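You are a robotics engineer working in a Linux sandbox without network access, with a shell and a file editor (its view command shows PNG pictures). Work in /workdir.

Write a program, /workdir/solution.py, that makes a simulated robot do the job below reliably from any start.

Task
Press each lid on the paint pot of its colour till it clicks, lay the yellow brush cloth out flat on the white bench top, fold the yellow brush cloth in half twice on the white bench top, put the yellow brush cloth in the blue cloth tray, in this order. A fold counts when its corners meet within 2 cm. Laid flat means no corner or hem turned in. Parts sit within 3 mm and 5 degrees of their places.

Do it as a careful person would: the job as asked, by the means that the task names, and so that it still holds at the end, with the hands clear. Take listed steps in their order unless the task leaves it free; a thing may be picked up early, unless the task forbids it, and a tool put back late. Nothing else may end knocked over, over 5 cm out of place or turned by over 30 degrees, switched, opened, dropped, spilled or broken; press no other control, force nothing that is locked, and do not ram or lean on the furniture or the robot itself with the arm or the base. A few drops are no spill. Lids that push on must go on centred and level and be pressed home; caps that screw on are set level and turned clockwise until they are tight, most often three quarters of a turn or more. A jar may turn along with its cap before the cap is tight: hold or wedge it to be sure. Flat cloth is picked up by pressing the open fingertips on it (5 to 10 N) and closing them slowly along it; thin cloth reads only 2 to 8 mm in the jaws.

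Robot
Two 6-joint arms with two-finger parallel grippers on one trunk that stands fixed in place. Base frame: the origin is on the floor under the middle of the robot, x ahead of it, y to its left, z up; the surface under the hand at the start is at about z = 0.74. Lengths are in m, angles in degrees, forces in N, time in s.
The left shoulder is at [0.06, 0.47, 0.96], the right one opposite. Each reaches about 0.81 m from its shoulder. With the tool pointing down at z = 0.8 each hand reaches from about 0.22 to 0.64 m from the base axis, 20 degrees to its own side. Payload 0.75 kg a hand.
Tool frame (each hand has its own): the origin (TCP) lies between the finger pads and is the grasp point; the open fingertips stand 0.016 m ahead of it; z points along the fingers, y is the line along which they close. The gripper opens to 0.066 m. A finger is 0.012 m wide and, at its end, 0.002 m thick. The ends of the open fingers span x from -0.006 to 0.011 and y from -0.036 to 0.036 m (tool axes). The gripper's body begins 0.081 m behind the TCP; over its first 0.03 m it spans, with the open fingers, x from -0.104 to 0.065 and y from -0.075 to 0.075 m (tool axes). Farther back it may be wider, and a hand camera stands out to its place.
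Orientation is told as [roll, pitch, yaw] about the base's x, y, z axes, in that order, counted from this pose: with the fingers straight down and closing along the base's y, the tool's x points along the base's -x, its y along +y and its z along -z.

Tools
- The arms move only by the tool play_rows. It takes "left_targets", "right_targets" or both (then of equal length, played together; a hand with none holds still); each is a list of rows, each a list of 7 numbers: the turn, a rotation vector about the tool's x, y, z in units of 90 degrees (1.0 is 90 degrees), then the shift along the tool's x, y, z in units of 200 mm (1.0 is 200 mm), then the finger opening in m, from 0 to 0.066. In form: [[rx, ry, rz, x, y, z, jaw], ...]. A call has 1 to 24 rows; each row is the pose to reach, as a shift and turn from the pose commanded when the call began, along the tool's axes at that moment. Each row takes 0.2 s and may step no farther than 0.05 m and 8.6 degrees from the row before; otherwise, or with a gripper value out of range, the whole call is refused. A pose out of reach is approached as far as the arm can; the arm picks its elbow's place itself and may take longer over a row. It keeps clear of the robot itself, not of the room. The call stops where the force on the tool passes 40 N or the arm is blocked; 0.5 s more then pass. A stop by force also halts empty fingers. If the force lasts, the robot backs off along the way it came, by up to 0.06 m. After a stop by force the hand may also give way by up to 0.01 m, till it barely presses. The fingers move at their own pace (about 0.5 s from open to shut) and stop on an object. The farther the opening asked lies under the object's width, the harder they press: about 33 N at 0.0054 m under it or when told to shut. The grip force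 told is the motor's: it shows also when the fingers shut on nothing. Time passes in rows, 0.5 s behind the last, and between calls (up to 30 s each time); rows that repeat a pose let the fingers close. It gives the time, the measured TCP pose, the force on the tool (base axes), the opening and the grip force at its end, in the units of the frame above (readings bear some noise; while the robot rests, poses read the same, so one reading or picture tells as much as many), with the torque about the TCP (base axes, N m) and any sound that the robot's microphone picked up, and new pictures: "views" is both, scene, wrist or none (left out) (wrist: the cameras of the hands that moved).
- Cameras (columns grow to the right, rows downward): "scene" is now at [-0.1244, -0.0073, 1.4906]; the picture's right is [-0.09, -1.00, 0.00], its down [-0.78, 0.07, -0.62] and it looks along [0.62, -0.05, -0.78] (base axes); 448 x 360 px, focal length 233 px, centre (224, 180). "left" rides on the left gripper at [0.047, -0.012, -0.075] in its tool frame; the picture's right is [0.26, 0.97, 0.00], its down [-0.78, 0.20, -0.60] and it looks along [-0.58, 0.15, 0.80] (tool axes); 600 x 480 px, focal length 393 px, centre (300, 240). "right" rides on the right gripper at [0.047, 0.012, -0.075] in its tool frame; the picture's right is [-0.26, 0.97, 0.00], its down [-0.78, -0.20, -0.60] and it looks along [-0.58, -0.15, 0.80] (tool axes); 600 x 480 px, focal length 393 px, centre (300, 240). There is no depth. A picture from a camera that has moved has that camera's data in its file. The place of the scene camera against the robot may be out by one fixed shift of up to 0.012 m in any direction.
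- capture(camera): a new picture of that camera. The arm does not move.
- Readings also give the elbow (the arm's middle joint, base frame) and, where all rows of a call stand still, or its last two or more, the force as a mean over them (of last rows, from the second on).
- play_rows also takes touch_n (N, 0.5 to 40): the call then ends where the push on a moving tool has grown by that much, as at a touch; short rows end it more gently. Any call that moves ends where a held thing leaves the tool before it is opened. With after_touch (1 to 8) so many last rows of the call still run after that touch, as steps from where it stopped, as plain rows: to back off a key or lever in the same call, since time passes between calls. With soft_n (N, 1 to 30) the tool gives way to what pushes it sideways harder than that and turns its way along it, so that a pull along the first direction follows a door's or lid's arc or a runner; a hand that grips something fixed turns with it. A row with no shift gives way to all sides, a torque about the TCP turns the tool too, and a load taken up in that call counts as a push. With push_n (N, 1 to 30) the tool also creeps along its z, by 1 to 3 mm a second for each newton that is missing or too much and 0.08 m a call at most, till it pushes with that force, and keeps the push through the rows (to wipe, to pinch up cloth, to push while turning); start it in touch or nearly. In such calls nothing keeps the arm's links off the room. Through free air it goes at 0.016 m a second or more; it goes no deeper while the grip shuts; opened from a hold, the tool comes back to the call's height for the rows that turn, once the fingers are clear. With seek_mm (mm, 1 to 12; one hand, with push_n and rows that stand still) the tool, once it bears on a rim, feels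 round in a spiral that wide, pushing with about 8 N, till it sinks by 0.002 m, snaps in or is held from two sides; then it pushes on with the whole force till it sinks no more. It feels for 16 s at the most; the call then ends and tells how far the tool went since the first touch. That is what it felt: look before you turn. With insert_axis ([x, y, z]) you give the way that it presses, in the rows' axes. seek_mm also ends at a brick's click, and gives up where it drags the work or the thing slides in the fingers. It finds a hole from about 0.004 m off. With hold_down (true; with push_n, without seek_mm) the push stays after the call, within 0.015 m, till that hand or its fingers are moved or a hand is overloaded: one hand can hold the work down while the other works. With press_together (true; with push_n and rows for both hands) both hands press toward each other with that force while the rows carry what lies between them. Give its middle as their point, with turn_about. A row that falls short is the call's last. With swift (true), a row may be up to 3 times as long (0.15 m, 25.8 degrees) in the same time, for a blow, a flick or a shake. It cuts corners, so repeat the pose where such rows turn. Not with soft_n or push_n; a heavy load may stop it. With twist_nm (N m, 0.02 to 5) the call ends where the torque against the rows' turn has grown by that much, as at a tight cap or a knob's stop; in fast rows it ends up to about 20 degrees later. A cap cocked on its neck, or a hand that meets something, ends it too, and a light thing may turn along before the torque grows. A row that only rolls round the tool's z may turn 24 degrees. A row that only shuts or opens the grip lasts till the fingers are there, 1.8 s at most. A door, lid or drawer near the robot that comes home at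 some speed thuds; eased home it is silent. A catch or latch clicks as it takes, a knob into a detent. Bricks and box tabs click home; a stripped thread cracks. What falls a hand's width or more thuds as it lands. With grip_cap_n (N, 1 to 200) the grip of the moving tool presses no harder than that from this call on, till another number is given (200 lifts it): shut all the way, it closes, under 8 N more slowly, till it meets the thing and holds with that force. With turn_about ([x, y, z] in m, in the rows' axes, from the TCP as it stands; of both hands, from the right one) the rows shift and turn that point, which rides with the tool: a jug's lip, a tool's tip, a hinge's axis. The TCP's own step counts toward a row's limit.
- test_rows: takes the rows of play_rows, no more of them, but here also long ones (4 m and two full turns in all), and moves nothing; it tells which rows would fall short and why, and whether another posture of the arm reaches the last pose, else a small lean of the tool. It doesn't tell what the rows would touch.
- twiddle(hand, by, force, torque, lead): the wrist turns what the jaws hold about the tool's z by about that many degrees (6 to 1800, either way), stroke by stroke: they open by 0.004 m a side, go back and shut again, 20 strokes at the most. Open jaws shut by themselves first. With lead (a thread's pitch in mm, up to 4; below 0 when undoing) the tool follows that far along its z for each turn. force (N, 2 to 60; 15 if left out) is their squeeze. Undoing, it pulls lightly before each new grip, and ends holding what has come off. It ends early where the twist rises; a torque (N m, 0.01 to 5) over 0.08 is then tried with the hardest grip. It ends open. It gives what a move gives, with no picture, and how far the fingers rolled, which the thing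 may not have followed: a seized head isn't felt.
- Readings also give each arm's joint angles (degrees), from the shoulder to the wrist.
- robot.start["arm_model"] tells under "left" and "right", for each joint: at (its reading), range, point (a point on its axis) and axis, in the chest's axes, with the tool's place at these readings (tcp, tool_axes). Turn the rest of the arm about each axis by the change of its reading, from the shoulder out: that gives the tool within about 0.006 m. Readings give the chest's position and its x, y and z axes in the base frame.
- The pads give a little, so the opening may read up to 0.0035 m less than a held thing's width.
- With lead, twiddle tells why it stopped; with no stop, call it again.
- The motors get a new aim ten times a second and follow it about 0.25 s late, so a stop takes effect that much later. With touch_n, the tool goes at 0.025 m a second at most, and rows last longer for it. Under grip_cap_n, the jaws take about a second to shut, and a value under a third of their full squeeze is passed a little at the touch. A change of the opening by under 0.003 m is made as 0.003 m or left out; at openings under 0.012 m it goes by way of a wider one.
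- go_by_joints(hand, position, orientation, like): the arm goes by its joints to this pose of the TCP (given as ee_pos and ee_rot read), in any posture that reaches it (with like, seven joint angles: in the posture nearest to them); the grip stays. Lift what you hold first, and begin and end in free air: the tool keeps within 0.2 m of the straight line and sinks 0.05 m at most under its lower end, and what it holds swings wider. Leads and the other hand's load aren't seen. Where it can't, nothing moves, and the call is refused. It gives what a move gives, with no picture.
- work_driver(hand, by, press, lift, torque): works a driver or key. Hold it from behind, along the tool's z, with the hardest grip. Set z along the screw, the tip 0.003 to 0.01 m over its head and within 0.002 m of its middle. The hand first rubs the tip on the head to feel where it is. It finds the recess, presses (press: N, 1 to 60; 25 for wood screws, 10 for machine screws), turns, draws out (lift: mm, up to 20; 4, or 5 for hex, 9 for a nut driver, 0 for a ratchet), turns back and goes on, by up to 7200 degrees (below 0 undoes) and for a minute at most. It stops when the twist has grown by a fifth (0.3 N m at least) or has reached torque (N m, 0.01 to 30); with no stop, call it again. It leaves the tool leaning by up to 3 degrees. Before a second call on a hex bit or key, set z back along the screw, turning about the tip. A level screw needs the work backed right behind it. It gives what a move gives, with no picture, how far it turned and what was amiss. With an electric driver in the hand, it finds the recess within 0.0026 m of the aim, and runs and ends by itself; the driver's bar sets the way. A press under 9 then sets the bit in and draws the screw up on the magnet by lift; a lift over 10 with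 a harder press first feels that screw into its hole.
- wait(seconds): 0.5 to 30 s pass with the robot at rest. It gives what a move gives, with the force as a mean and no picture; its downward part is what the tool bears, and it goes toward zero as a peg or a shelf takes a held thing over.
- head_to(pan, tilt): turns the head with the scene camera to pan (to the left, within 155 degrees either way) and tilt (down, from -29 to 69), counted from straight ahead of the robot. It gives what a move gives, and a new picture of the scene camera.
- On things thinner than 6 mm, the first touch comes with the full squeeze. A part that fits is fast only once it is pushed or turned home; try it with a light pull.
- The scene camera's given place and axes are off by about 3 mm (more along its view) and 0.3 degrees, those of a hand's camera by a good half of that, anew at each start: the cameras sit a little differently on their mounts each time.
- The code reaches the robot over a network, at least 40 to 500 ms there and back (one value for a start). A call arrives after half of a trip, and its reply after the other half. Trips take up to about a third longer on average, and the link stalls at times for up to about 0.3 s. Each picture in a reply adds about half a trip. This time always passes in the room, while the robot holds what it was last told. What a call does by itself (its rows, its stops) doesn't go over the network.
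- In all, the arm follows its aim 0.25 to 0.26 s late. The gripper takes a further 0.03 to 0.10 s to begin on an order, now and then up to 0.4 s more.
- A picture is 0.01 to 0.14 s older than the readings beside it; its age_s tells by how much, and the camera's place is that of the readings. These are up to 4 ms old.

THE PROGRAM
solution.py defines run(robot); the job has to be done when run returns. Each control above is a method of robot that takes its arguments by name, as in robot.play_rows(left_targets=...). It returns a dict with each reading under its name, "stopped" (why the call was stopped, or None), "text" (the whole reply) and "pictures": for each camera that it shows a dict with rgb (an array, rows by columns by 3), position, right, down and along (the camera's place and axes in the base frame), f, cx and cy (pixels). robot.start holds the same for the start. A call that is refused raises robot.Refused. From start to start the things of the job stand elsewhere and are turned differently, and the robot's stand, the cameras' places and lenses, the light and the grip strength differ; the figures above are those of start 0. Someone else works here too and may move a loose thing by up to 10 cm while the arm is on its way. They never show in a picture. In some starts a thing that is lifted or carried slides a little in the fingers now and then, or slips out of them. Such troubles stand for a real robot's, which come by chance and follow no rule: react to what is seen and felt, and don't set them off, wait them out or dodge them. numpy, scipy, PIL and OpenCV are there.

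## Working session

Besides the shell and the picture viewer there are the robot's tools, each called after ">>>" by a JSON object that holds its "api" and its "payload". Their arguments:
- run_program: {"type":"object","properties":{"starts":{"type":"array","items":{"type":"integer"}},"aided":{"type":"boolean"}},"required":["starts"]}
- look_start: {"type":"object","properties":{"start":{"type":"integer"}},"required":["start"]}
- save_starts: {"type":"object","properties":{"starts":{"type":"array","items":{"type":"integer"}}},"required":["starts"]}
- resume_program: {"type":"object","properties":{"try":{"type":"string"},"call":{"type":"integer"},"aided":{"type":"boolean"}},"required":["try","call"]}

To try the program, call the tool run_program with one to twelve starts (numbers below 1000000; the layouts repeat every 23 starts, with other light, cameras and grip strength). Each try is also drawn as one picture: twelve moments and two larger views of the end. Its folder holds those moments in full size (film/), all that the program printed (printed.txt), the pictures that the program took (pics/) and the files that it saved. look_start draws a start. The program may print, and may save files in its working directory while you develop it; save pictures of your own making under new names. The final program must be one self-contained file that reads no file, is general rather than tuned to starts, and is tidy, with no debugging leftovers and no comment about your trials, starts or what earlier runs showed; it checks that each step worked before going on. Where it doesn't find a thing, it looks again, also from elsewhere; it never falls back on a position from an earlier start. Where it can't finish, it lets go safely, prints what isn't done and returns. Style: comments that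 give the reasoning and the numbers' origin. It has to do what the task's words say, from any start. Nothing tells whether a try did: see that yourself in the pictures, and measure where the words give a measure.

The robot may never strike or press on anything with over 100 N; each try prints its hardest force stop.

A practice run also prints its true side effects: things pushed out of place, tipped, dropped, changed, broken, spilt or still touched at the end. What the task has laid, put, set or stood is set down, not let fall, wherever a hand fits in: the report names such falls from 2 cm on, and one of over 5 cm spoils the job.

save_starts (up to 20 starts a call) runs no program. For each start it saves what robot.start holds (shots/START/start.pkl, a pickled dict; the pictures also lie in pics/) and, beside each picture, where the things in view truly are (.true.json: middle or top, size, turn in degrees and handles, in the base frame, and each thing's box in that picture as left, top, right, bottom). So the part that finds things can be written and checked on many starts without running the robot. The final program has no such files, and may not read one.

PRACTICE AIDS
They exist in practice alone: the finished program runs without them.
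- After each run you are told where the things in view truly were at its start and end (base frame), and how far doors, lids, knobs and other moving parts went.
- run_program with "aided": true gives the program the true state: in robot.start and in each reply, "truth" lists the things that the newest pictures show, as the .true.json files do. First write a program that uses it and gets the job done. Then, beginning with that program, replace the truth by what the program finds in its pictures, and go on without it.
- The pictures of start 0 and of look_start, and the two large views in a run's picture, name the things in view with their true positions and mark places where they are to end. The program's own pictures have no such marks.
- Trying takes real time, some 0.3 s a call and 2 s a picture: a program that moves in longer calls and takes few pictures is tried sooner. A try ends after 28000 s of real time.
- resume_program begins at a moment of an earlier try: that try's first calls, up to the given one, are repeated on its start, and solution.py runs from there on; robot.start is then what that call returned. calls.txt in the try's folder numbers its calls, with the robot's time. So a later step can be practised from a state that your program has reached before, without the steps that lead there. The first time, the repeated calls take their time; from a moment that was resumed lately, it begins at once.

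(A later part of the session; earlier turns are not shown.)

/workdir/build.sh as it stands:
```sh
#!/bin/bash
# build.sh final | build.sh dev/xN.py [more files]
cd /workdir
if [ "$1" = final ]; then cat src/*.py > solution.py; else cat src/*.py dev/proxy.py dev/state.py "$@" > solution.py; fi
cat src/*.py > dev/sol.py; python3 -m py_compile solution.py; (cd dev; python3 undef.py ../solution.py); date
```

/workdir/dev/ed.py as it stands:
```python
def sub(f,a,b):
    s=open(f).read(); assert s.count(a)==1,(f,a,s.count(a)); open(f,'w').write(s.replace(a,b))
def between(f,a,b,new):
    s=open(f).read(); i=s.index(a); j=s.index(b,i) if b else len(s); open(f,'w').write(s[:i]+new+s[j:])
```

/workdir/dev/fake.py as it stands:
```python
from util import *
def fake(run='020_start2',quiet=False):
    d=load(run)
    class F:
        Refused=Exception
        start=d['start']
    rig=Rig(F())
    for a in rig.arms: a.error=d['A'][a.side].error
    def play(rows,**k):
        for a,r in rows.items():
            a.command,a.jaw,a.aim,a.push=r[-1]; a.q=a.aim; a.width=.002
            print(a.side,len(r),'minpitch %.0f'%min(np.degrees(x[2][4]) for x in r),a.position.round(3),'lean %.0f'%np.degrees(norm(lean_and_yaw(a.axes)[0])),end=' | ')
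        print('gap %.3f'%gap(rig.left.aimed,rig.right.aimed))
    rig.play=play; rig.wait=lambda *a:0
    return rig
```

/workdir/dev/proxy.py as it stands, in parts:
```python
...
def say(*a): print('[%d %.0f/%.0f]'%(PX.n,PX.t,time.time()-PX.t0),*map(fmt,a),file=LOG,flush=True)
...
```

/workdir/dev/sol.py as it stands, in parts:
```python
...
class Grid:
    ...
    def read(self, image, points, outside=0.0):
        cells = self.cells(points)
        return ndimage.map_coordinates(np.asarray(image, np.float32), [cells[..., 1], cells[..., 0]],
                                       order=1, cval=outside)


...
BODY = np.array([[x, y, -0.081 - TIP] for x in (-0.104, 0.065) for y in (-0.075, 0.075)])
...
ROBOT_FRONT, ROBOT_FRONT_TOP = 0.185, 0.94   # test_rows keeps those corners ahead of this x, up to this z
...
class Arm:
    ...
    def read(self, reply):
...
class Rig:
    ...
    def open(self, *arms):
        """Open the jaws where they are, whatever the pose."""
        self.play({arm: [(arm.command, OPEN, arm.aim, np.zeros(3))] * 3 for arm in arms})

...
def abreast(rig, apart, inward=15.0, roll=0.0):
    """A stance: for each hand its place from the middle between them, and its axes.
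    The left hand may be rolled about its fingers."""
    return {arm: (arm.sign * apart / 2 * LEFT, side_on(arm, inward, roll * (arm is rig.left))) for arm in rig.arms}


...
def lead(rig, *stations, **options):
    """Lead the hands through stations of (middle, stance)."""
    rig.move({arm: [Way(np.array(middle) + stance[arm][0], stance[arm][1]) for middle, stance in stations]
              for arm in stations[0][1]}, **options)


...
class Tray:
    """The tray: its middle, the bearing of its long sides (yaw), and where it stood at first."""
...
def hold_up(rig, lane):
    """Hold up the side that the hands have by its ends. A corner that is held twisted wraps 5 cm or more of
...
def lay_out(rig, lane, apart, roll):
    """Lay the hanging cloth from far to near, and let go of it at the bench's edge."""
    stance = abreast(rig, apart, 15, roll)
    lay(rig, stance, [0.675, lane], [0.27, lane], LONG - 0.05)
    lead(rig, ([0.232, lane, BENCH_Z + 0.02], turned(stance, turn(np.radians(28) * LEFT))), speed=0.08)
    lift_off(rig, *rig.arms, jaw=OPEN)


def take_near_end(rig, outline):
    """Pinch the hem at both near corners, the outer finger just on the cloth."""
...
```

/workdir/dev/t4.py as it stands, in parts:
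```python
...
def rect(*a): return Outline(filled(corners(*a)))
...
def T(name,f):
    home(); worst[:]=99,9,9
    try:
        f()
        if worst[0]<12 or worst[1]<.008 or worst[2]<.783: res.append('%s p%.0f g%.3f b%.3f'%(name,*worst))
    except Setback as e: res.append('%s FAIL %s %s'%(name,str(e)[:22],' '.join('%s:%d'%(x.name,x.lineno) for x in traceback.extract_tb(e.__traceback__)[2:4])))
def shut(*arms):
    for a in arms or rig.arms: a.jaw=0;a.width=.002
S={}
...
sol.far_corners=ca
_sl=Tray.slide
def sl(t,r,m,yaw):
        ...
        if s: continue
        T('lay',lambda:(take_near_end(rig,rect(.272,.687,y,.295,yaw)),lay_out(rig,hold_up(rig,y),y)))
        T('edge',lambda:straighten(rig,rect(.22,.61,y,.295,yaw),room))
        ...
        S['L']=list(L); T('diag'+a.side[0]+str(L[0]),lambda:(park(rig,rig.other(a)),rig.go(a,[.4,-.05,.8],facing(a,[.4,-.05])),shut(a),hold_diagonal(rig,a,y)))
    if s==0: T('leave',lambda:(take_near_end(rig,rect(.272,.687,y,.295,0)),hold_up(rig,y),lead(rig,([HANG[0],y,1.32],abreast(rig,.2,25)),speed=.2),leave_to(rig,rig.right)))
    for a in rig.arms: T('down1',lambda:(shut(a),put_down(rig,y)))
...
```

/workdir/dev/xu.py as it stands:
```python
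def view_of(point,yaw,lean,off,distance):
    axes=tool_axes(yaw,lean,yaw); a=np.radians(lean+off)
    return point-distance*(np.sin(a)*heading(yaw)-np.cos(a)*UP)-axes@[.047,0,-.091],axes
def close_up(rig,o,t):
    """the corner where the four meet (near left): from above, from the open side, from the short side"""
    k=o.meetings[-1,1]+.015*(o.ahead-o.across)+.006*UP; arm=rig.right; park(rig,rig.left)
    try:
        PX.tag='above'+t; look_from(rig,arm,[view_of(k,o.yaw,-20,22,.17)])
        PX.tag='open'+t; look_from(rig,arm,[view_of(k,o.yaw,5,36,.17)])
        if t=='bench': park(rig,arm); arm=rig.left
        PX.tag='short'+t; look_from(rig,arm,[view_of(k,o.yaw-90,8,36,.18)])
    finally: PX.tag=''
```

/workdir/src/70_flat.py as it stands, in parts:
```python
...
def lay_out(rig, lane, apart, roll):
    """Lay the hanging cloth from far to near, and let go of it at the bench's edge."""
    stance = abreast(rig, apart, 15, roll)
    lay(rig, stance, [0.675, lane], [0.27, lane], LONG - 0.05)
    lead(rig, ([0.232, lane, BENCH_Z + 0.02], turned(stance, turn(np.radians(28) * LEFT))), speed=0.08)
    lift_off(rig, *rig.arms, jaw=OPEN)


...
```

```bash
cd /workdir/dev && python3 - <<'E'
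from ed import *
sub('t4.py',"T('lay',lambda:(take_near_end(rig,rect(.272,.687,y,.295,yaw)),lay_out(rig,hold_up(rig,y),y)))","for k in range(4): S['W']=[.2]*k+[.29]; T('lay%d'%k,lambda:(take_near_end(rig,rect(.272,.687,y,.295,yaw)),lay_out(rig,y,*hold_up(rig,y))))")
sub('t4.py',"    if s==0: T('leave'","    S['W']=[.2]*4\n    if s==0: T('leave'")
sub('t4.py',"_sl=Tray.slide","sol.hanging_widths=lambda *a:np.array([S['W'].pop(0)])\n_sl=Tray.slide")
E
python3 t4.py 0 5 16
```

```text
BODY left [0.303 0.06  0.815]
BODY left [0.28  0.06  0.791]
BODY left [0.232 0.06  0.76 ]
BODY left [0.303 0.06  0.815]
BODY left [0.28  0.06  0.791]
BODY left [0.232 0.06  0.76 ]
BODY left [0.303 0.06  0.815]
BODY left [0.28  0.06  0.791]
BODY left [0.232 0.06  0.76 ]
0 | lane -0.085 left 0.101 | strip | [0. 0. 0.] | edge p22 g0.089 b0.765 | edge p23 g0.086 b0.765 | edge p22 g0.080 b0.765 | diagl0.3 p6 g0.159 b0.816 | diagl0.25 p6 g0.119 b0.816 | diagl0.2 p6 g0.084 b0.816 | diagl0.13 p6 g0.049 b0.816 | diagr0.3 p6 g0.162 b0.816 | diagr0.25 p6 g0.121 b0.816 | diagr0.2 p6 g0.084 b0.816 | diagr0.13 p6 g0.048 b0.816
5 | lane -0.085 left 0.099 | strip | [0. 0. 0.]
16 | lane -0.085 left 0.095 | strip | [0. 0. 0.]
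```

```bash
cd /workdir/dev && cat > t5.py <<'E'
import sys; sys.argv=sys.argv[:1]
exec(open('t4.py').read()); y=-.085
for roll in (0,-30,-45,-60,45,60,75,90,120,135,180):
    print(roll); T('r%d'%roll,lambda:(shut(),lead(rig,([.4,y,1.2],abreast(rig,.26,25))),lay_out(rig,y,.26,roll)))
print(res); print(BODY, ROBOT_FRONT)
E
python3 t5.py; grep -n "ROBOT_FRONT" ../src/*.py | cut -c1-190
```

```text
0
-30
BODY left [0.292 0.045 0.798]
BODY left [0.28  0.045 0.791]
BODY left [0.232 0.045 0.76 ]
-45
BODY left [0.303 0.045 0.815]
BODY left [0.28  0.045 0.791]
BODY left [0.232 0.045 0.76 ]
-60
BODY left [0.303 0.045 0.815]
BODY left [0.28  0.045 0.791]
BODY left [0.232 0.045 0.76 ]
45
60
75
90
120
135
180
[]
[[-0.104 -0.075 -0.097]
 [-0.104  0.075 -0.097]
 [ 0.065 -0.075 -0.097]
 [ 0.065  0.075 -0.097]] 0.185
../src/10_arm.py:14:ROBOT_FRONT, ROBOT_FRONT_TOP = 0.185, 0.94   # test_rows keeps those corners ahead of this x, up to this z
../src/10_arm.py:123:        clear = np.all((body[:, 0] > ROBOT_FRONT) | (body[:, 2] > ROBOT_FRONT_TOP))
../src/70_flat.py:82:    deeper = max(0.0, ROBOT_FRONT + 0.078 - min(point[0] for point in points.values()))
../src/70_flat.py:127:    room_for_hands = min(outline.corner(-1, side)[0] for side in (1, -1)) > ROBOT_FRONT + 0.072
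```

```bash
cd /workdir && python3 - <<'E'
import sys; sys.path.insert(0,'dev')
from ed import *
sub('src/70_flat.py',"stance = abreast(rig, apart, 15, roll)\n","stance = abreast(rig, apart, 15, max(roll, 0))   # rolled the other way, the hand would meet the trunk\n")
E
./build.sh dev/trace.py dev/cache.py dev/xe.py dev/xf.py dev/xu.py dev/x34.py | grep -v long; cd dev; python3 t4.py 0 | cut -c1-200; tail -32 x34.py | cut -c1-200
```

```text
unused: ['JOB', 'builtins', 'os', 'resumed', 'tag', 'truth_line']
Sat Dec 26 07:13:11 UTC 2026
0 | lane -0.085 left 0.101 | strip | [0. 0. 0.] | edge p22 g0.089 b0.765 | edge p23 g0.086 b0.765 | edge p22 g0.080 b0.765 | diagl0.3 p6 g0.159 b0.816 | diagl0.25 p6 g0.119 b0.816 | diagl0.2 p6 g0.084
_po=pull_open
def pull_open(rig,lane,roll):
    F['roll']=roll; return _po(rig,lane,roll)
_iron=iron
def iron(rig,places,way,layers):
    note('rolled'); _iron(rig,places,way,layers)
def passes(*a):
    try: check_fold(*a); say('CHECK ok')
    except Setback: pass
def main(robot):
    CAP[0]=2700
    rig=Rig(robot); k=layout(); cycle=0; layered=False
    if k in(0,1,2,5,6,9,11,12,14,15,16,22): quick_calibrate(rig); room=truth_room(rig)
    else:
        calibrate(rig); say('CALIBRATED'); lids,pots,pictures=uncover_pots(rig); say('FOUND',list(lids),list(pots)); close_pots(rig,lids,pots); say('LIDS')
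        room=Room(pots,board_edge(rig,pictures)); say('ROOM',room.board,room.strip_end)
    for attempt in range(20):
        try:
            was,layered=layered,False
            room.clear(rig); o=spread(rig,room,attempt,was); layered=True
            cycle+=1; say('VARIANT',k)
            o=fold_first(rig,o,room.lane); passes(o,(LONG/2-.002,SHORT+.002),80)
            if F['flat']>.03: raise Setback('bad fold 1')
            o=turn_half_fold(rig,o,room)
            o=fold_second(rig,o,room.lane); passes(o,(SHORT/2+.002,LONG/2),400)
            if F['flat']>.06: raise Setback('bad fold 2')
            o=turn_to_tray(rig,o,room); close_up(rig,o,'bench')
            o=put_in_tray(rig,o,room.tray); say('INTRAY',(o.size*1000).round(),'yaw %.0f'%o.yaw,'inside %.3f'%room.tray.inside(o.points).min(),'seams',o.seams()); close_up(rig,o,'tray')
            if k in(3,4,8,20,21): room.restore(rig); note('restored'); put_down(rig,room.lane); say('RESTORED'); return
        except Setback: pass
        except robot.Refused as e: say('REFUSED',e)
        put_down(rig,room.lane)
```

```bash
cd /workdir && python3 - <<'E'
import sys; sys.path.insert(0,'dev')
from ed import *
sub('dev/x34.py',"        except robot.Refused as e: say('REFUSED',e)\n","        except robot.Refused as e: say('REFUSED',e)\n        except (KeyError,ValueError,IndexError,TypeError) as e: say('Error',traceback.format_exc()[-600:])\n")
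E
grep -n "dev time cap" dev/proxy.py | cut -c1-200; ./build.sh dev/trace.py dev/cache.py dev/xe.py dev/xf.py dev/xu.py dev/x34.py | grep -v long
```

```text
56:    except TimeUp: say('TIME UP'); print('dev time cap')
unused: ['JOB', 'builtins', 'os', 'resumed', 'tag', 'truth_line']
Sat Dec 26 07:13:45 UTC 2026
```

>>> {"api": "run_program", "payload": {"starts": [0,1,2,5,6,9,11,12,14,15,16,22], "aided": true}}

```text
start 0: the program ran to its end; ended at 1376 s after 684 calls; force stops 0; side effects: cloth tray was pushed out of place; brush cloth is still touched; picture: runs/053_start0/film.png
truly, at the start (base frame, m): paint pot strip middle [0.441, 0.382, 0.765], turned -73.0 degrees; blue pot lid middle [0.354, 0.2, 0.754], turned 95.0 degrees; green pot lid middle [0.365, 0.109, 0.754], turned -119.0 degrees; red pot lid middle [0.316, 0.373, 0.751], turned 53.0 degrees; black pot lid middle [0.347, 0.267, 0.754], turned 95.0 degrees; yellow brush cloth middle [0.495, -0.048, 0.763], its own corners [[0.417, -0.129, 0.741], [0.49, -0.067, 0.741], [0.587, 0.026, 0.747], [0.415, -0.086, 0.757]], 22% lying open; white bench top top [0.6, -0.23, 0.74], turned -90.0 degrees; cloth tray top [0.457, -0.447, 0.744], turned -116.0 degrees; paint pot board middle [0.395, 0.238, 0.744], turned -85.0 degrees
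truly, at the end (base frame, m): paint pot strip middle [0.441, 0.382, 0.765], turned -73.0 degrees; blue pot lid middle [0.354, 0.2, 0.754], turned 95.0 degrees; green pot lid middle [0.365, 0.109, 0.754], turned -119.0 degrees; red pot lid middle [0.316, 0.373, 0.751], turned 53.0 degrees; black pot lid middle [0.347, 0.267, 0.754], turned 95.0 degrees; yellow brush cloth middle [0.421, -0.139, 0.749], its own corners [[0.362, -0.042, 0.746], [0.37, -0.047, 0.756], [0.365, -0.04, 0.741], [0.364, -0.041, 0.744]], 22% lying open; white bench top top [0.6, -0.23, 0.74], turned -90.0 degrees; cloth tray top [0.419, -0.453, 0.744], turned -179.0 degrees; blue cloth tray middle [0.419, -0.453, 0.752], turned -179.0 degrees; paint pot board middle [0.395, 0.238, 0.744], turned -85.0 degrees
dev time cap

start 1: the program ran to its end; ended at 1361 s after 657 calls; force stops 0; side effects: cloth tray was pushed out of place; brush cloth is still touched; picture: runs/053_start1/film.png
truly, at the start (base frame, m): paint pot strip middle [0.415, 0.245, 0.766], turned -88.0 degrees; blue pot lid middle [0.326, 0.188, 0.754], turned 130.0 degrees; green pot lid middle [0.283, 0.111, 0.751], turned -8.0 degrees; red pot lid middle [0.313, 0.384, 0.751], turned 33.0 degrees; black pot lid middle [0.302, 0.278, 0.754], turned 169.0 degrees; yellow brush cloth middle [0.441, -0.131, 0.762], its own corners [[0.371, -0.217, 0.745], [0.437, -0.145, 0.741], [0.508, -0.043, 0.741], [0.352, -0.172, 0.753]], 21% lying open; white bench top top [0.6, -0.23, 0.74], turned -90.0 degrees; cloth tray top [0.461, -0.383, 0.744], turned -103.0 degrees; paint pot board middle [0.37, 0.243, 0.744], turned -88.0 degrees; blue cloth tray middle [0.461, -0.383, 0.752], turned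 -103.0 degrees
truly, at the end (base frame, m): paint pot strip middle [0.415, 0.245, 0.766], turned -88.0 degrees; blue pot lid middle [0.326, 0.188, 0.754], turned 130.0 degrees; green pot lid middle [0.283, 0.111, 0.751], turned -8.0 degrees; red pot lid middle [0.313, 0.384, 0.751], turned 33.0 degrees; black pot lid middle [0.302, 0.278, 0.754], turned 169.0 degrees; yellow brush cloth middle [0.499, -0.086, 0.793], its own corners [[0.406, 0.006, 0.747], [0.521, -0.327, 0.849], [0.433, -0.186, 0.741], [0.511, 0.164, 0.837]], 34% lying open; white bench top top [0.6, -0.23, 0.74], turned -90.0 degrees; cloth tray top [0.428, -0.458, 0.744], turned -179.0 degrees; blue cloth tray middle [0.428, -0.458, 0.752], turned -179.0 degrees; paint pot board middle [0.37, 0.243, 0.744], turned -88.0 degrees; small green canvas middle [0.891, 0.27, 0.748], turned -176.0 degrees
dev time cap

start 2: the program ran to its end; ended at 1326 s after 665 calls; force stops 2, the hardest at 40 N; side effects: cloth tray was pushed out of place; picture: runs/053_start2/film.png
truly, at the start (base frame, m): paint pot strip middle [0.428, 0.344, 0.766], turned -94.0 degrees; blue pot lid middle [0.278, 0.209, 0.754], turned 9.0 degrees; green pot lid middle [0.33, 0.284, 0.754], turned 89.0 degrees; red pot lid middle [0.317, 0.375, 0.753], turned -51.0 degrees; black pot lid middle [0.385, 0.122, 0.754], turned 164.0 degrees; yellow brush cloth middle [0.47, -0.113, 0.763], its own corners [[0.386, -0.194, 0.742], [0.472, -0.141, 0.741], [0.557, -0.053, 0.741], [0.376, -0.109, 0.75]], 23% lying open; white bench top top [0.6, -0.23, 0.74], turned -90.0 degrees; cloth tray top [0.418, -0.507, 0.744], turned -78.0 degrees; paint pot board middle [0.361, 0.234, 0.744], turned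 -96.0 degrees
truly, at the end (base frame, m): paint pot strip middle [0.428, 0.344, 0.766], turned -94.0 degrees; blue pot lid middle [0.278, 0.209, 0.754], turned 9.0 degrees; green pot lid middle [0.33, 0.284, 0.754], turned 89.0 degrees; red pot lid middle [0.317, 0.375, 0.753], turned -51.0 degrees; black pot lid middle [0.385, 0.122, 0.754], turned 164.0 degrees; yellow brush cloth middle [0.498, -0.02, 0.745], its own corners [[0.572, -0.099, 0.773], [0.591, -0.103, 0.748], [0.565, -0.112, 0.741], [0.558, -0.112, 0.741]], 28% lying open; white bench top top [0.6, -0.23, 0.74], turned -90.0 degrees; cloth tray top [0.421, -0.449, 0.744], turned -179.0 degrees; paint pot board middle [0.361, 0.234, 0.744], turned -96.0 degrees; blue cloth tray middle [0.421, -0.449, 0.752], turned -179.0 degrees; small green canvas middle [0.891, 0.27, 0.748], turned -176.0 degrees
dev time cap

start 5: the program ran to its end; ended at 1377 s after 658 calls; force stops 0; side effects: cloth tray was pushed out of place; brush cloth is still touched; picture: runs/053_start5/film.png
truly, at the start (base frame, m): paint pot strip middle [0.426, 0.234, 0.766], turned -88.0 degrees; blue pot lid middle [0.309, 0.18, 0.754], turned 90.0 degrees; green pot lid middle [0.31, 0.107, 0.752], turned 35.0 degrees; red pot lid middle [0.35, 0.344, 0.754], turned 146.0 degrees; black pot lid middle [0.335, 0.264, 0.754], turned 92.0 degrees; yellow brush cloth middle [0.437, -0.137, 0.761], its own corners [[0.36, -0.217, 0.749], [0.459, -0.159, 0.741], [0.505, -0.061, 0.741], [0.34, -0.154, 0.746]], 23% lying open; white bench top top [0.6, -0.23, 0.74], turned -90.0 degrees; cloth tray top [0.449, -0.436, 0.744], turned -90.0 degrees; paint pot board middle [0.381, 0.232, 0.744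], turned -88.0 degrees
truly, at the end (base frame, m): paint pot strip middle [0.426, 0.234, 0.766], turned -88.0 degrees; blue pot lid middle [0.309, 0.18, 0.754], turned 90.0 degrees; green pot lid middle [0.31, 0.107, 0.752], turned 35.0 degrees; red pot lid middle [0.35, 0.344, 0.754], turned 146.0 degrees; black pot lid middle [0.335, 0.264, 0.754], turned 92.0 degrees; yellow brush cloth middle [0.458, 0.028, 1.151], its own corners [[0.481, -0.008, 0.913], [0.413, 0.101, 1.161], [0.437, 0.024, 1.318], [0.385, 0.078, 1.043]], 9% lying open; white bench top top [0.6, -0.23, 0.74], turned -90.0 degrees; cloth tray top [0.422, -0.456, 0.744], turned -179.0 degrees
dev time cap

start 6: the program ran to its end; ended at 1286 s after 617 calls; force stops 0; side effects: cloth tray was pushed out of place; brush cloth is still touched; picture: runs/053_start6/film.png
truly, at the start (base frame, m): paint pot strip middle [0.396, 0.242, 0.766], turned -87.0 degrees; blue pot lid middle [0.308, 0.204, 0.754], turned 93.0 degrees; green pot lid middle [0.315, 0.095, 0.751], turned -37.0 degrees; red pot lid middle [0.278, 0.362, 0.754], turned 68.0 degrees; black pot lid middle [0.304, 0.272, 0.754], turned 93.0 degrees; yellow brush cloth middle [0.481, -0.093, 0.763], its own corners [[0.381, -0.157, 0.75], [0.492, -0.104, 0.741], [0.528, -0.017, 0.741], [0.378, -0.1, 0.741]], 22% lying open; white bench top top [0.6, -0.23, 0.74], turned -90.0 degrees; cloth tray top [0.447, -0.472, 0.744], turned -66.0 degrees; paint pot board middle [0.351, 0.24, 0.744], turned -87.0 degrees
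truly, at the end (base frame, m): paint pot strip middle [0.396, 0.242, 0.766], turned -87.0 degrees; blue pot lid middle [0.308, 0.204, 0.754], turned 93.0 degrees; green pot lid middle [0.315, 0.095, 0.751], turned -37.0 degrees; red pot lid middle [0.278, 0.362, 0.754], turned 68.0 degrees; black pot lid middle [0.304, 0.272, 0.754], turned 93.0 degrees; yellow brush cloth middle [0.428, -0.032, 1.117], its own corners [[0.431, -0.086, 0.883], [0.491, -0.017, 1.097], [0.449, -0.027, 1.268], [0.383, -0.014, 1.008]], 8% lying open; cloth tray top [0.427, -0.456, 0.744], turned -179.0 degrees; paint pot board middle [0.351, 0.24, 0.744], turned -87.0 degrees; blue cloth tray middle [0.427, -0.456, 0.752], turned -179.0 degrees
dev time cap

start 9: the program ran to its end; ended at 1307 s after 702 calls; force stops 0; side effects: cloth tray was pushed out of place; brush cloth is still touched; picture: runs/053_start9/film.png
truly, at the start (base frame, m): paint pot strip middle [0.409, 0.333, 0.766], turned -92.0 degrees; blue pot lid middle [0.3, 0.222, 0.754], turned -128.0 degrees; green pot lid middle [0.293, 0.149, 0.752], turned -167.0 degrees; red pot lid middle [0.287, 0.357, 0.751], turned 94.0 degrees; black pot lid middle [0.34, 0.295, 0.754], turned 90.0 degrees; yellow brush cloth middle [0.452, -0.032, 0.764], its own corners [[0.368, -0.106, 0.741], [0.451, -0.045, 0.741], [0.52, 0.058, 0.741], [0.35, -0.055, 0.741]], 20% lying open; white bench top top [0.6, -0.23, 0.74], turned -90.0 degrees; cloth tray top [0.421, -0.414, 0.744], turned -85.0 degrees; paint pot board middle [0.385, 0.26, 0.744], turned -90.0 degrees
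truly, at the end (base frame, m): paint pot strip middle [0.409, 0.333, 0.766], turned -92.0 degrees; blue pot lid middle [0.3, 0.222, 0.754], turned -128.0 degrees; green pot lid middle [0.293, 0.149, 0.752], turned -167.0 degrees; red pot lid middle [0.287, 0.357, 0.751], turned 94.0 degrees; black pot lid middle [0.34, 0.295, 0.754], turned 90.0 degrees; yellow brush cloth middle [0.432, -0.156, 0.857], its own corners [[0.401, 0.022, 0.96], [0.392, -0.265, 0.829], [0.607, -0.226, 0.746], [0.397, -0.172, 0.971]], 22% lying open; cloth tray top [0.431, -0.453, 0.744], turned -179.0 degrees; paint pot board middle [0.385, 0.26, 0.744], turned -90.0 degrees; blue cloth tray middle [0.431, -0.453, 0.752], turned -179.0 degrees
dev time cap

start 11: the program ran to its end; ended at 1371 s after 701 calls; force stops 0; side effects: cloth tray was pushed out of place; brush cloth is still touched; picture: runs/053_start11/film.png
truly, at the start (base frame, m): paint pot strip middle [0.423, 0.255, 0.766], turned 89.0 degrees; blue pot lid middle [0.281, 0.1, 0.751], turned -78.0 degrees; green pot lid middle [0.353, 0.101, 0.754], turned -89.0 degrees; red pot lid middle [0.31, 0.375, 0.751], turned 111.0 degrees; black pot lid middle [0.284, 0.267, 0.754], turned -50.0 degrees; yellow brush cloth middle [0.457, -0.088, 0.762], its own corners [[0.377, -0.17, 0.745], [0.474, -0.104, 0.741], [0.532, -0.009, 0.741], [0.395, -0.103, 0.761]], 24% lying open; white bench top top [0.6, -0.23, 0.74], turned -90.0 degrees; cloth tray top [0.461, -0.425, 0.744], turned -93.0 degrees; paint pot board middle [0.358, 0.237, 0.744], turned -82.0 degrees
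truly, at the end (base frame, m): paint pot strip middle [0.423, 0.255, 0.766], turned 89.0 degrees; blue pot lid middle [0.281, 0.1, 0.751], turned -78.0 degrees; green pot lid middle [0.353, 0.101, 0.754], turned -89.0 degrees; red pot lid middle [0.31, 0.375, 0.751], turned 111.0 degrees; black pot lid middle [0.284, 0.267, 0.754], turned -50.0 degrees; yellow brush cloth middle [0.392, -0.118, 1.049], its own corners [[0.43, -0.266, 0.853], [0.393, -0.206, 1.201], [0.39, 0.047, 1.198], [0.375, 0.014, 0.845]], 8% lying open; cloth tray top [0.423, -0.456, 0.744], turned -179.0 degrees
dev time cap

start 12: the program ran to its end; ended at 1530 s after 755 calls; force stops 0; side effects: cloth tray was pushed out of place; brush cloth is still touched; picture: runs/053_start12/film.png
truly, at the start (base frame, m): paint pot strip middle [0.413, 0.337, 0.766], turned 93.0 degrees; blue pot lid middle [0.344, 0.267, 0.754], turned 39.0 degrees; green pot lid middle [0.356, 0.13, 0.754], turned -127.0 degrees; red pot lid middle [0.277, 0.351, 0.754], turned 132.0 degrees; black pot lid middle [0.45, 0.157, 0.754], turned -163.0 degrees; yellow brush cloth middle [0.444, -0.067, 0.758], its own corners [[0.359, -0.143, 0.741], [0.433, -0.085, 0.741], [0.505, 0.021, 0.741], [0.309, -0.038, 0.741]], 27% lying open; white bench top top [0.6, -0.23, 0.74], turned -90.0 degrees; cloth tray top [0.441, -0.393, 0.744], turned -83.0 degrees; paint pot board middle [0.362, 0.25, 0.744], turned -86.0 degrees; blue cloth tray middle [0.441, -0.393, 0.752], turned -83.0 degrees
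truly, at the end (base frame, m): paint pot strip middle [0.413, 0.337, 0.766], turned 93.0 degrees; blue pot lid middle [0.344, 0.267, 0.754], turned 39.0 degrees; green pot lid middle [0.356, 0.13, 0.754], turned -127.0 degrees; red pot lid middle [0.277, 0.351, 0.754], turned 132.0 degrees; black pot lid middle [0.45, 0.157, 0.754], turned -163.0 degrees; yellow brush cloth middle [0.472, -0.104, 0.76], its own corners [[0.442, -0.129, 0.741], [0.402, -0.126, 0.741], [0.504, -0.067, 0.741], [0.521, -0.077, 0.746]], 22% lying open; white bench top top [0.6, -0.23, 0.74], turned -90.0 degrees; cloth tray top [0.429, -0.448, 0.744], turned -179.0 degrees; paint pot board middle [0.362, 0.25, 0.744], turned -86.0 degrees; blue cloth tray middle [0.429, -0.448, 0.752], turned -179.0 degrees
dev time cap

start 14: the program ran to its end; ended at 1325 s after 628 calls; force stops 0; side effects: cloth tray was pushed out of place; brush cloth is still touched; picture: runs/053_start14/film.png
truly, at the start (base frame, m): paint pot strip middle [0.447, 0.351, 0.766], turned 83.0 degrees; blue pot lid middle [0.34, 0.212, 0.754], turned 90.0 degrees; green pot lid middle [0.341, 0.144, 0.754], turned 90.0 degrees; red pot lid middle [0.447, 0.161, 0.754], turned 44.0 degrees; black pot lid middle [0.34, 0.28, 0.754], turned 90.0 degrees; yellow brush cloth middle [0.505, -0.092, 0.765], its own corners [[0.442, -0.18, 0.744], [0.517, -0.102, 0.741], [0.56, -0.021, 0.741], [0.42, -0.057, 0.741]], 20% lying open; white bench top top [0.6, -0.23, 0.74], turned -90.0 degrees; cloth tray top [0.419, -0.444, 0.744], turned -104.0 degrees; paint pot board middle [0.385, 0.246, 0.744], turned -90.0 degrees
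truly, at the end (base frame, m): paint pot strip middle [0.447, 0.351, 0.766], turned 83.0 degrees; blue pot lid middle [0.34, 0.212, 0.754], turned 90.0 degrees; green pot lid middle [0.341, 0.144, 0.754], turned 90.0 degrees; red pot lid middle [0.447, 0.161, 0.754], turned 44.0 degrees; black pot lid middle [0.34, 0.28, 0.754], turned 90.0 degrees; yellow brush cloth middle [0.424, 0.013, 1.154], its own corners [[0.441, -0.03, 0.934], [0.477, 0.061, 1.185], [0.428, 0.043, 1.309], [0.438, -0.04, 1.007]], 9% lying open; white bench top top [0.6, -0.23, 0.74], turned -90.0 degrees; cloth tray top [0.423, -0.452, 0.744], turned -179.0 degrees
dev time cap

start 15: the program ran to its end; ended at 1289 s after 700 calls; force stops 0; side effects: cloth tray was pushed out of place; brush cloth is still touched; picture: runs/053_start15/film.png
truly, at the start (base frame, m): paint pot strip middle [0.457, 0.332, 0.764], turned 96.0 degrees; blue pot lid middle [0.271, 0.199, 0.753], turned -78.0 degrees; green pot lid middle [0.344, 0.152, 0.754], turned 94.0 degrees; red pot lid middle [0.329, 0.351, 0.754], turned 130.0 degrees; black pot lid middle [0.316, 0.268, 0.754], turned 91.0 degrees; yellow brush cloth middle [0.457, -0.088, 0.762], its own corners [[0.377, -0.17, 0.745], [0.474, -0.104, 0.741], [0.532, -0.009, 0.741], [0.395, -0.103, 0.761]], 24% lying open; white bench top top [0.6, -0.23, 0.74], turned -90.0 degrees; cloth tray top [0.428, -0.404, 0.744], turned -100.0 degrees; paint pot board middle [0.362, 0.235, 0.744], turned -89.0 degrees
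truly, at the end (base frame, m): paint pot strip middle [0.457, 0.332, 0.764], turned 96.0 degrees; blue pot lid middle [0.271, 0.199, 0.753], turned -78.0 degrees; green pot lid middle [0.344, 0.152, 0.754], turned 94.0 degrees; red pot lid middle [0.329, 0.351, 0.754], turned 130.0 degrees; black pot lid middle [0.316, 0.268, 0.754], turned 91.0 degrees; yellow brush cloth middle [0.455, -0.022, 1.149], its own corners [[0.447, -0.023, 0.981], [0.448, -0.017, 1.346], [0.431, -0.101, 1.177], [0.476, 0.021, 0.913]], 16% lying open; white bench top top [0.6, -0.23, 0.74], turned -90.0 degrees; cloth tray top [0.426, -0.446, 0.744], turned -178.0 degrees; paint pot board middle [0.362, 0.235, 0.744], turned -89.0 degrees
dev time cap

start 16: the program ran to its end; ended at 1328 s after 642 calls; force stops 0; side effects: cloth tray was pushed out of place; brush cloth is still touched; picture: runs/053_start16/film.png
truly, at the start (base frame, m): paint pot strip middle [0.462, 0.214, 0.764], turned -90.0 degrees; blue pot lid middle [0.333, 0.217, 0.754], turned 61.0 degrees; green pot lid middle [0.388, 0.369, 0.754], turned -153.0 degrees; red pot lid middle [0.294, 0.376, 0.752], turned 138.0 degrees; black pot lid middle [0.325, 0.297, 0.754], turned 12.0 degrees; yellow brush cloth middle [0.457, -0.088, 0.762], its own corners [[0.377, -0.17, 0.745], [0.474, -0.104, 0.741], [0.532, -0.009, 0.741], [0.395, -0.103, 0.761]], 24% lying open; white bench top top [0.6, -0.23, 0.74], turned -90.0 degrees; cloth tray top [0.439, -0.505, 0.744], turned -104.0 degrees; paint pot board middle [0.364, 0.241, 0.744], turned -86.0 degrees
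truly, at the end (base frame, m): paint pot strip middle [0.462, 0.214, 0.764], turned -90.0 degrees; blue pot lid middle [0.333, 0.217, 0.754], turned 61.0 degrees; green pot lid middle [0.388, 0.369, 0.754], turned -153.0 degrees; red pot lid middle [0.294, 0.376, 0.752], turned 138.0 degrees; black pot lid middle [0.325, 0.297, 0.754], turned 12.0 degrees; yellow brush cloth middle [0.452, -0.017, 1.022], its own corners [[0.44, -0.079, 0.997], [0.432, -0.072, 0.988], [0.438, -0.064, 0.976], [0.423, -0.044, 0.879]], 11% lying open; white bench top top [0.6, -0.23, 0.74], turned -90.0 degrees; cloth tray top [0.433, -0.454, 0.744], turned -179.0 degrees; paint pot board middle [0.364, 0.241, 0.744], turned -86.0 degrees
dev time cap

start 22: the program ran to its end; ended at 1296 s after 660 calls; force stops 0; side effects: cloth tray was pushed out of place; picture: runs/053_start22/film.png
truly, at the start (base frame, m): paint pot strip middle [0.456, 0.234, 0.764], turned -81.0 degrees; blue pot lid middle [0.317, 0.209, 0.754], turned 94.0 degrees; green pot lid middle [0.361, 0.108, 0.752], turned -127.0 degrees; red pot lid middle [0.307, 0.344, 0.754], turned 94.0 degrees; black pot lid middle [0.278, 0.14, 0.753], turned -110.0 degrees; yellow brush cloth middle [0.457, -0.088, 0.762], its own corners [[0.377, -0.17, 0.745], [0.474, -0.104, 0.741], [0.532, -0.009, 0.741], [0.395, -0.103, 0.761]], 24% lying open; white bench top top [0.6, -0.23, 0.74], turned -90.0 degrees; cloth tray top [0.421, -0.439, 0.744], turned -93.0 degrees; paint pot board middle [0.359, 0.246, 0.744], turned -86.0 degrees
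truly, at the end (base frame, m): paint pot strip middle [0.456, 0.234, 0.764], turned -81.0 degrees; blue pot lid middle [0.317, 0.209, 0.754], turned 94.0 degrees; green pot lid middle [0.361, 0.108, 0.752], turned -127.0 degrees; red pot lid middle [0.307, 0.344, 0.754], turned 94.0 degrees; black pot lid middle [0.278, 0.14, 0.753], turned -110.0 degrees; yellow brush cloth middle [0.424, -0.076, 0.743], its own corners [[0.518, 0.069, 0.745], [0.526, 0.069, 0.746], [0.534, -0.223, 0.741], [0.507, -0.198, 0.754]], 51% lying open; white bench top top [0.6, -0.23, 0.74], turned -90.0 degrees; cloth tray top [0.429, -0.453, 0.744], turned -179.0 degrees; paint pot board middle [0.359, 0.246, 0.744], turned -86.0 degrees; blue cloth tray middle [0.429, -0.453, 0.752], turned -179.0 degrees
dev time cap
```

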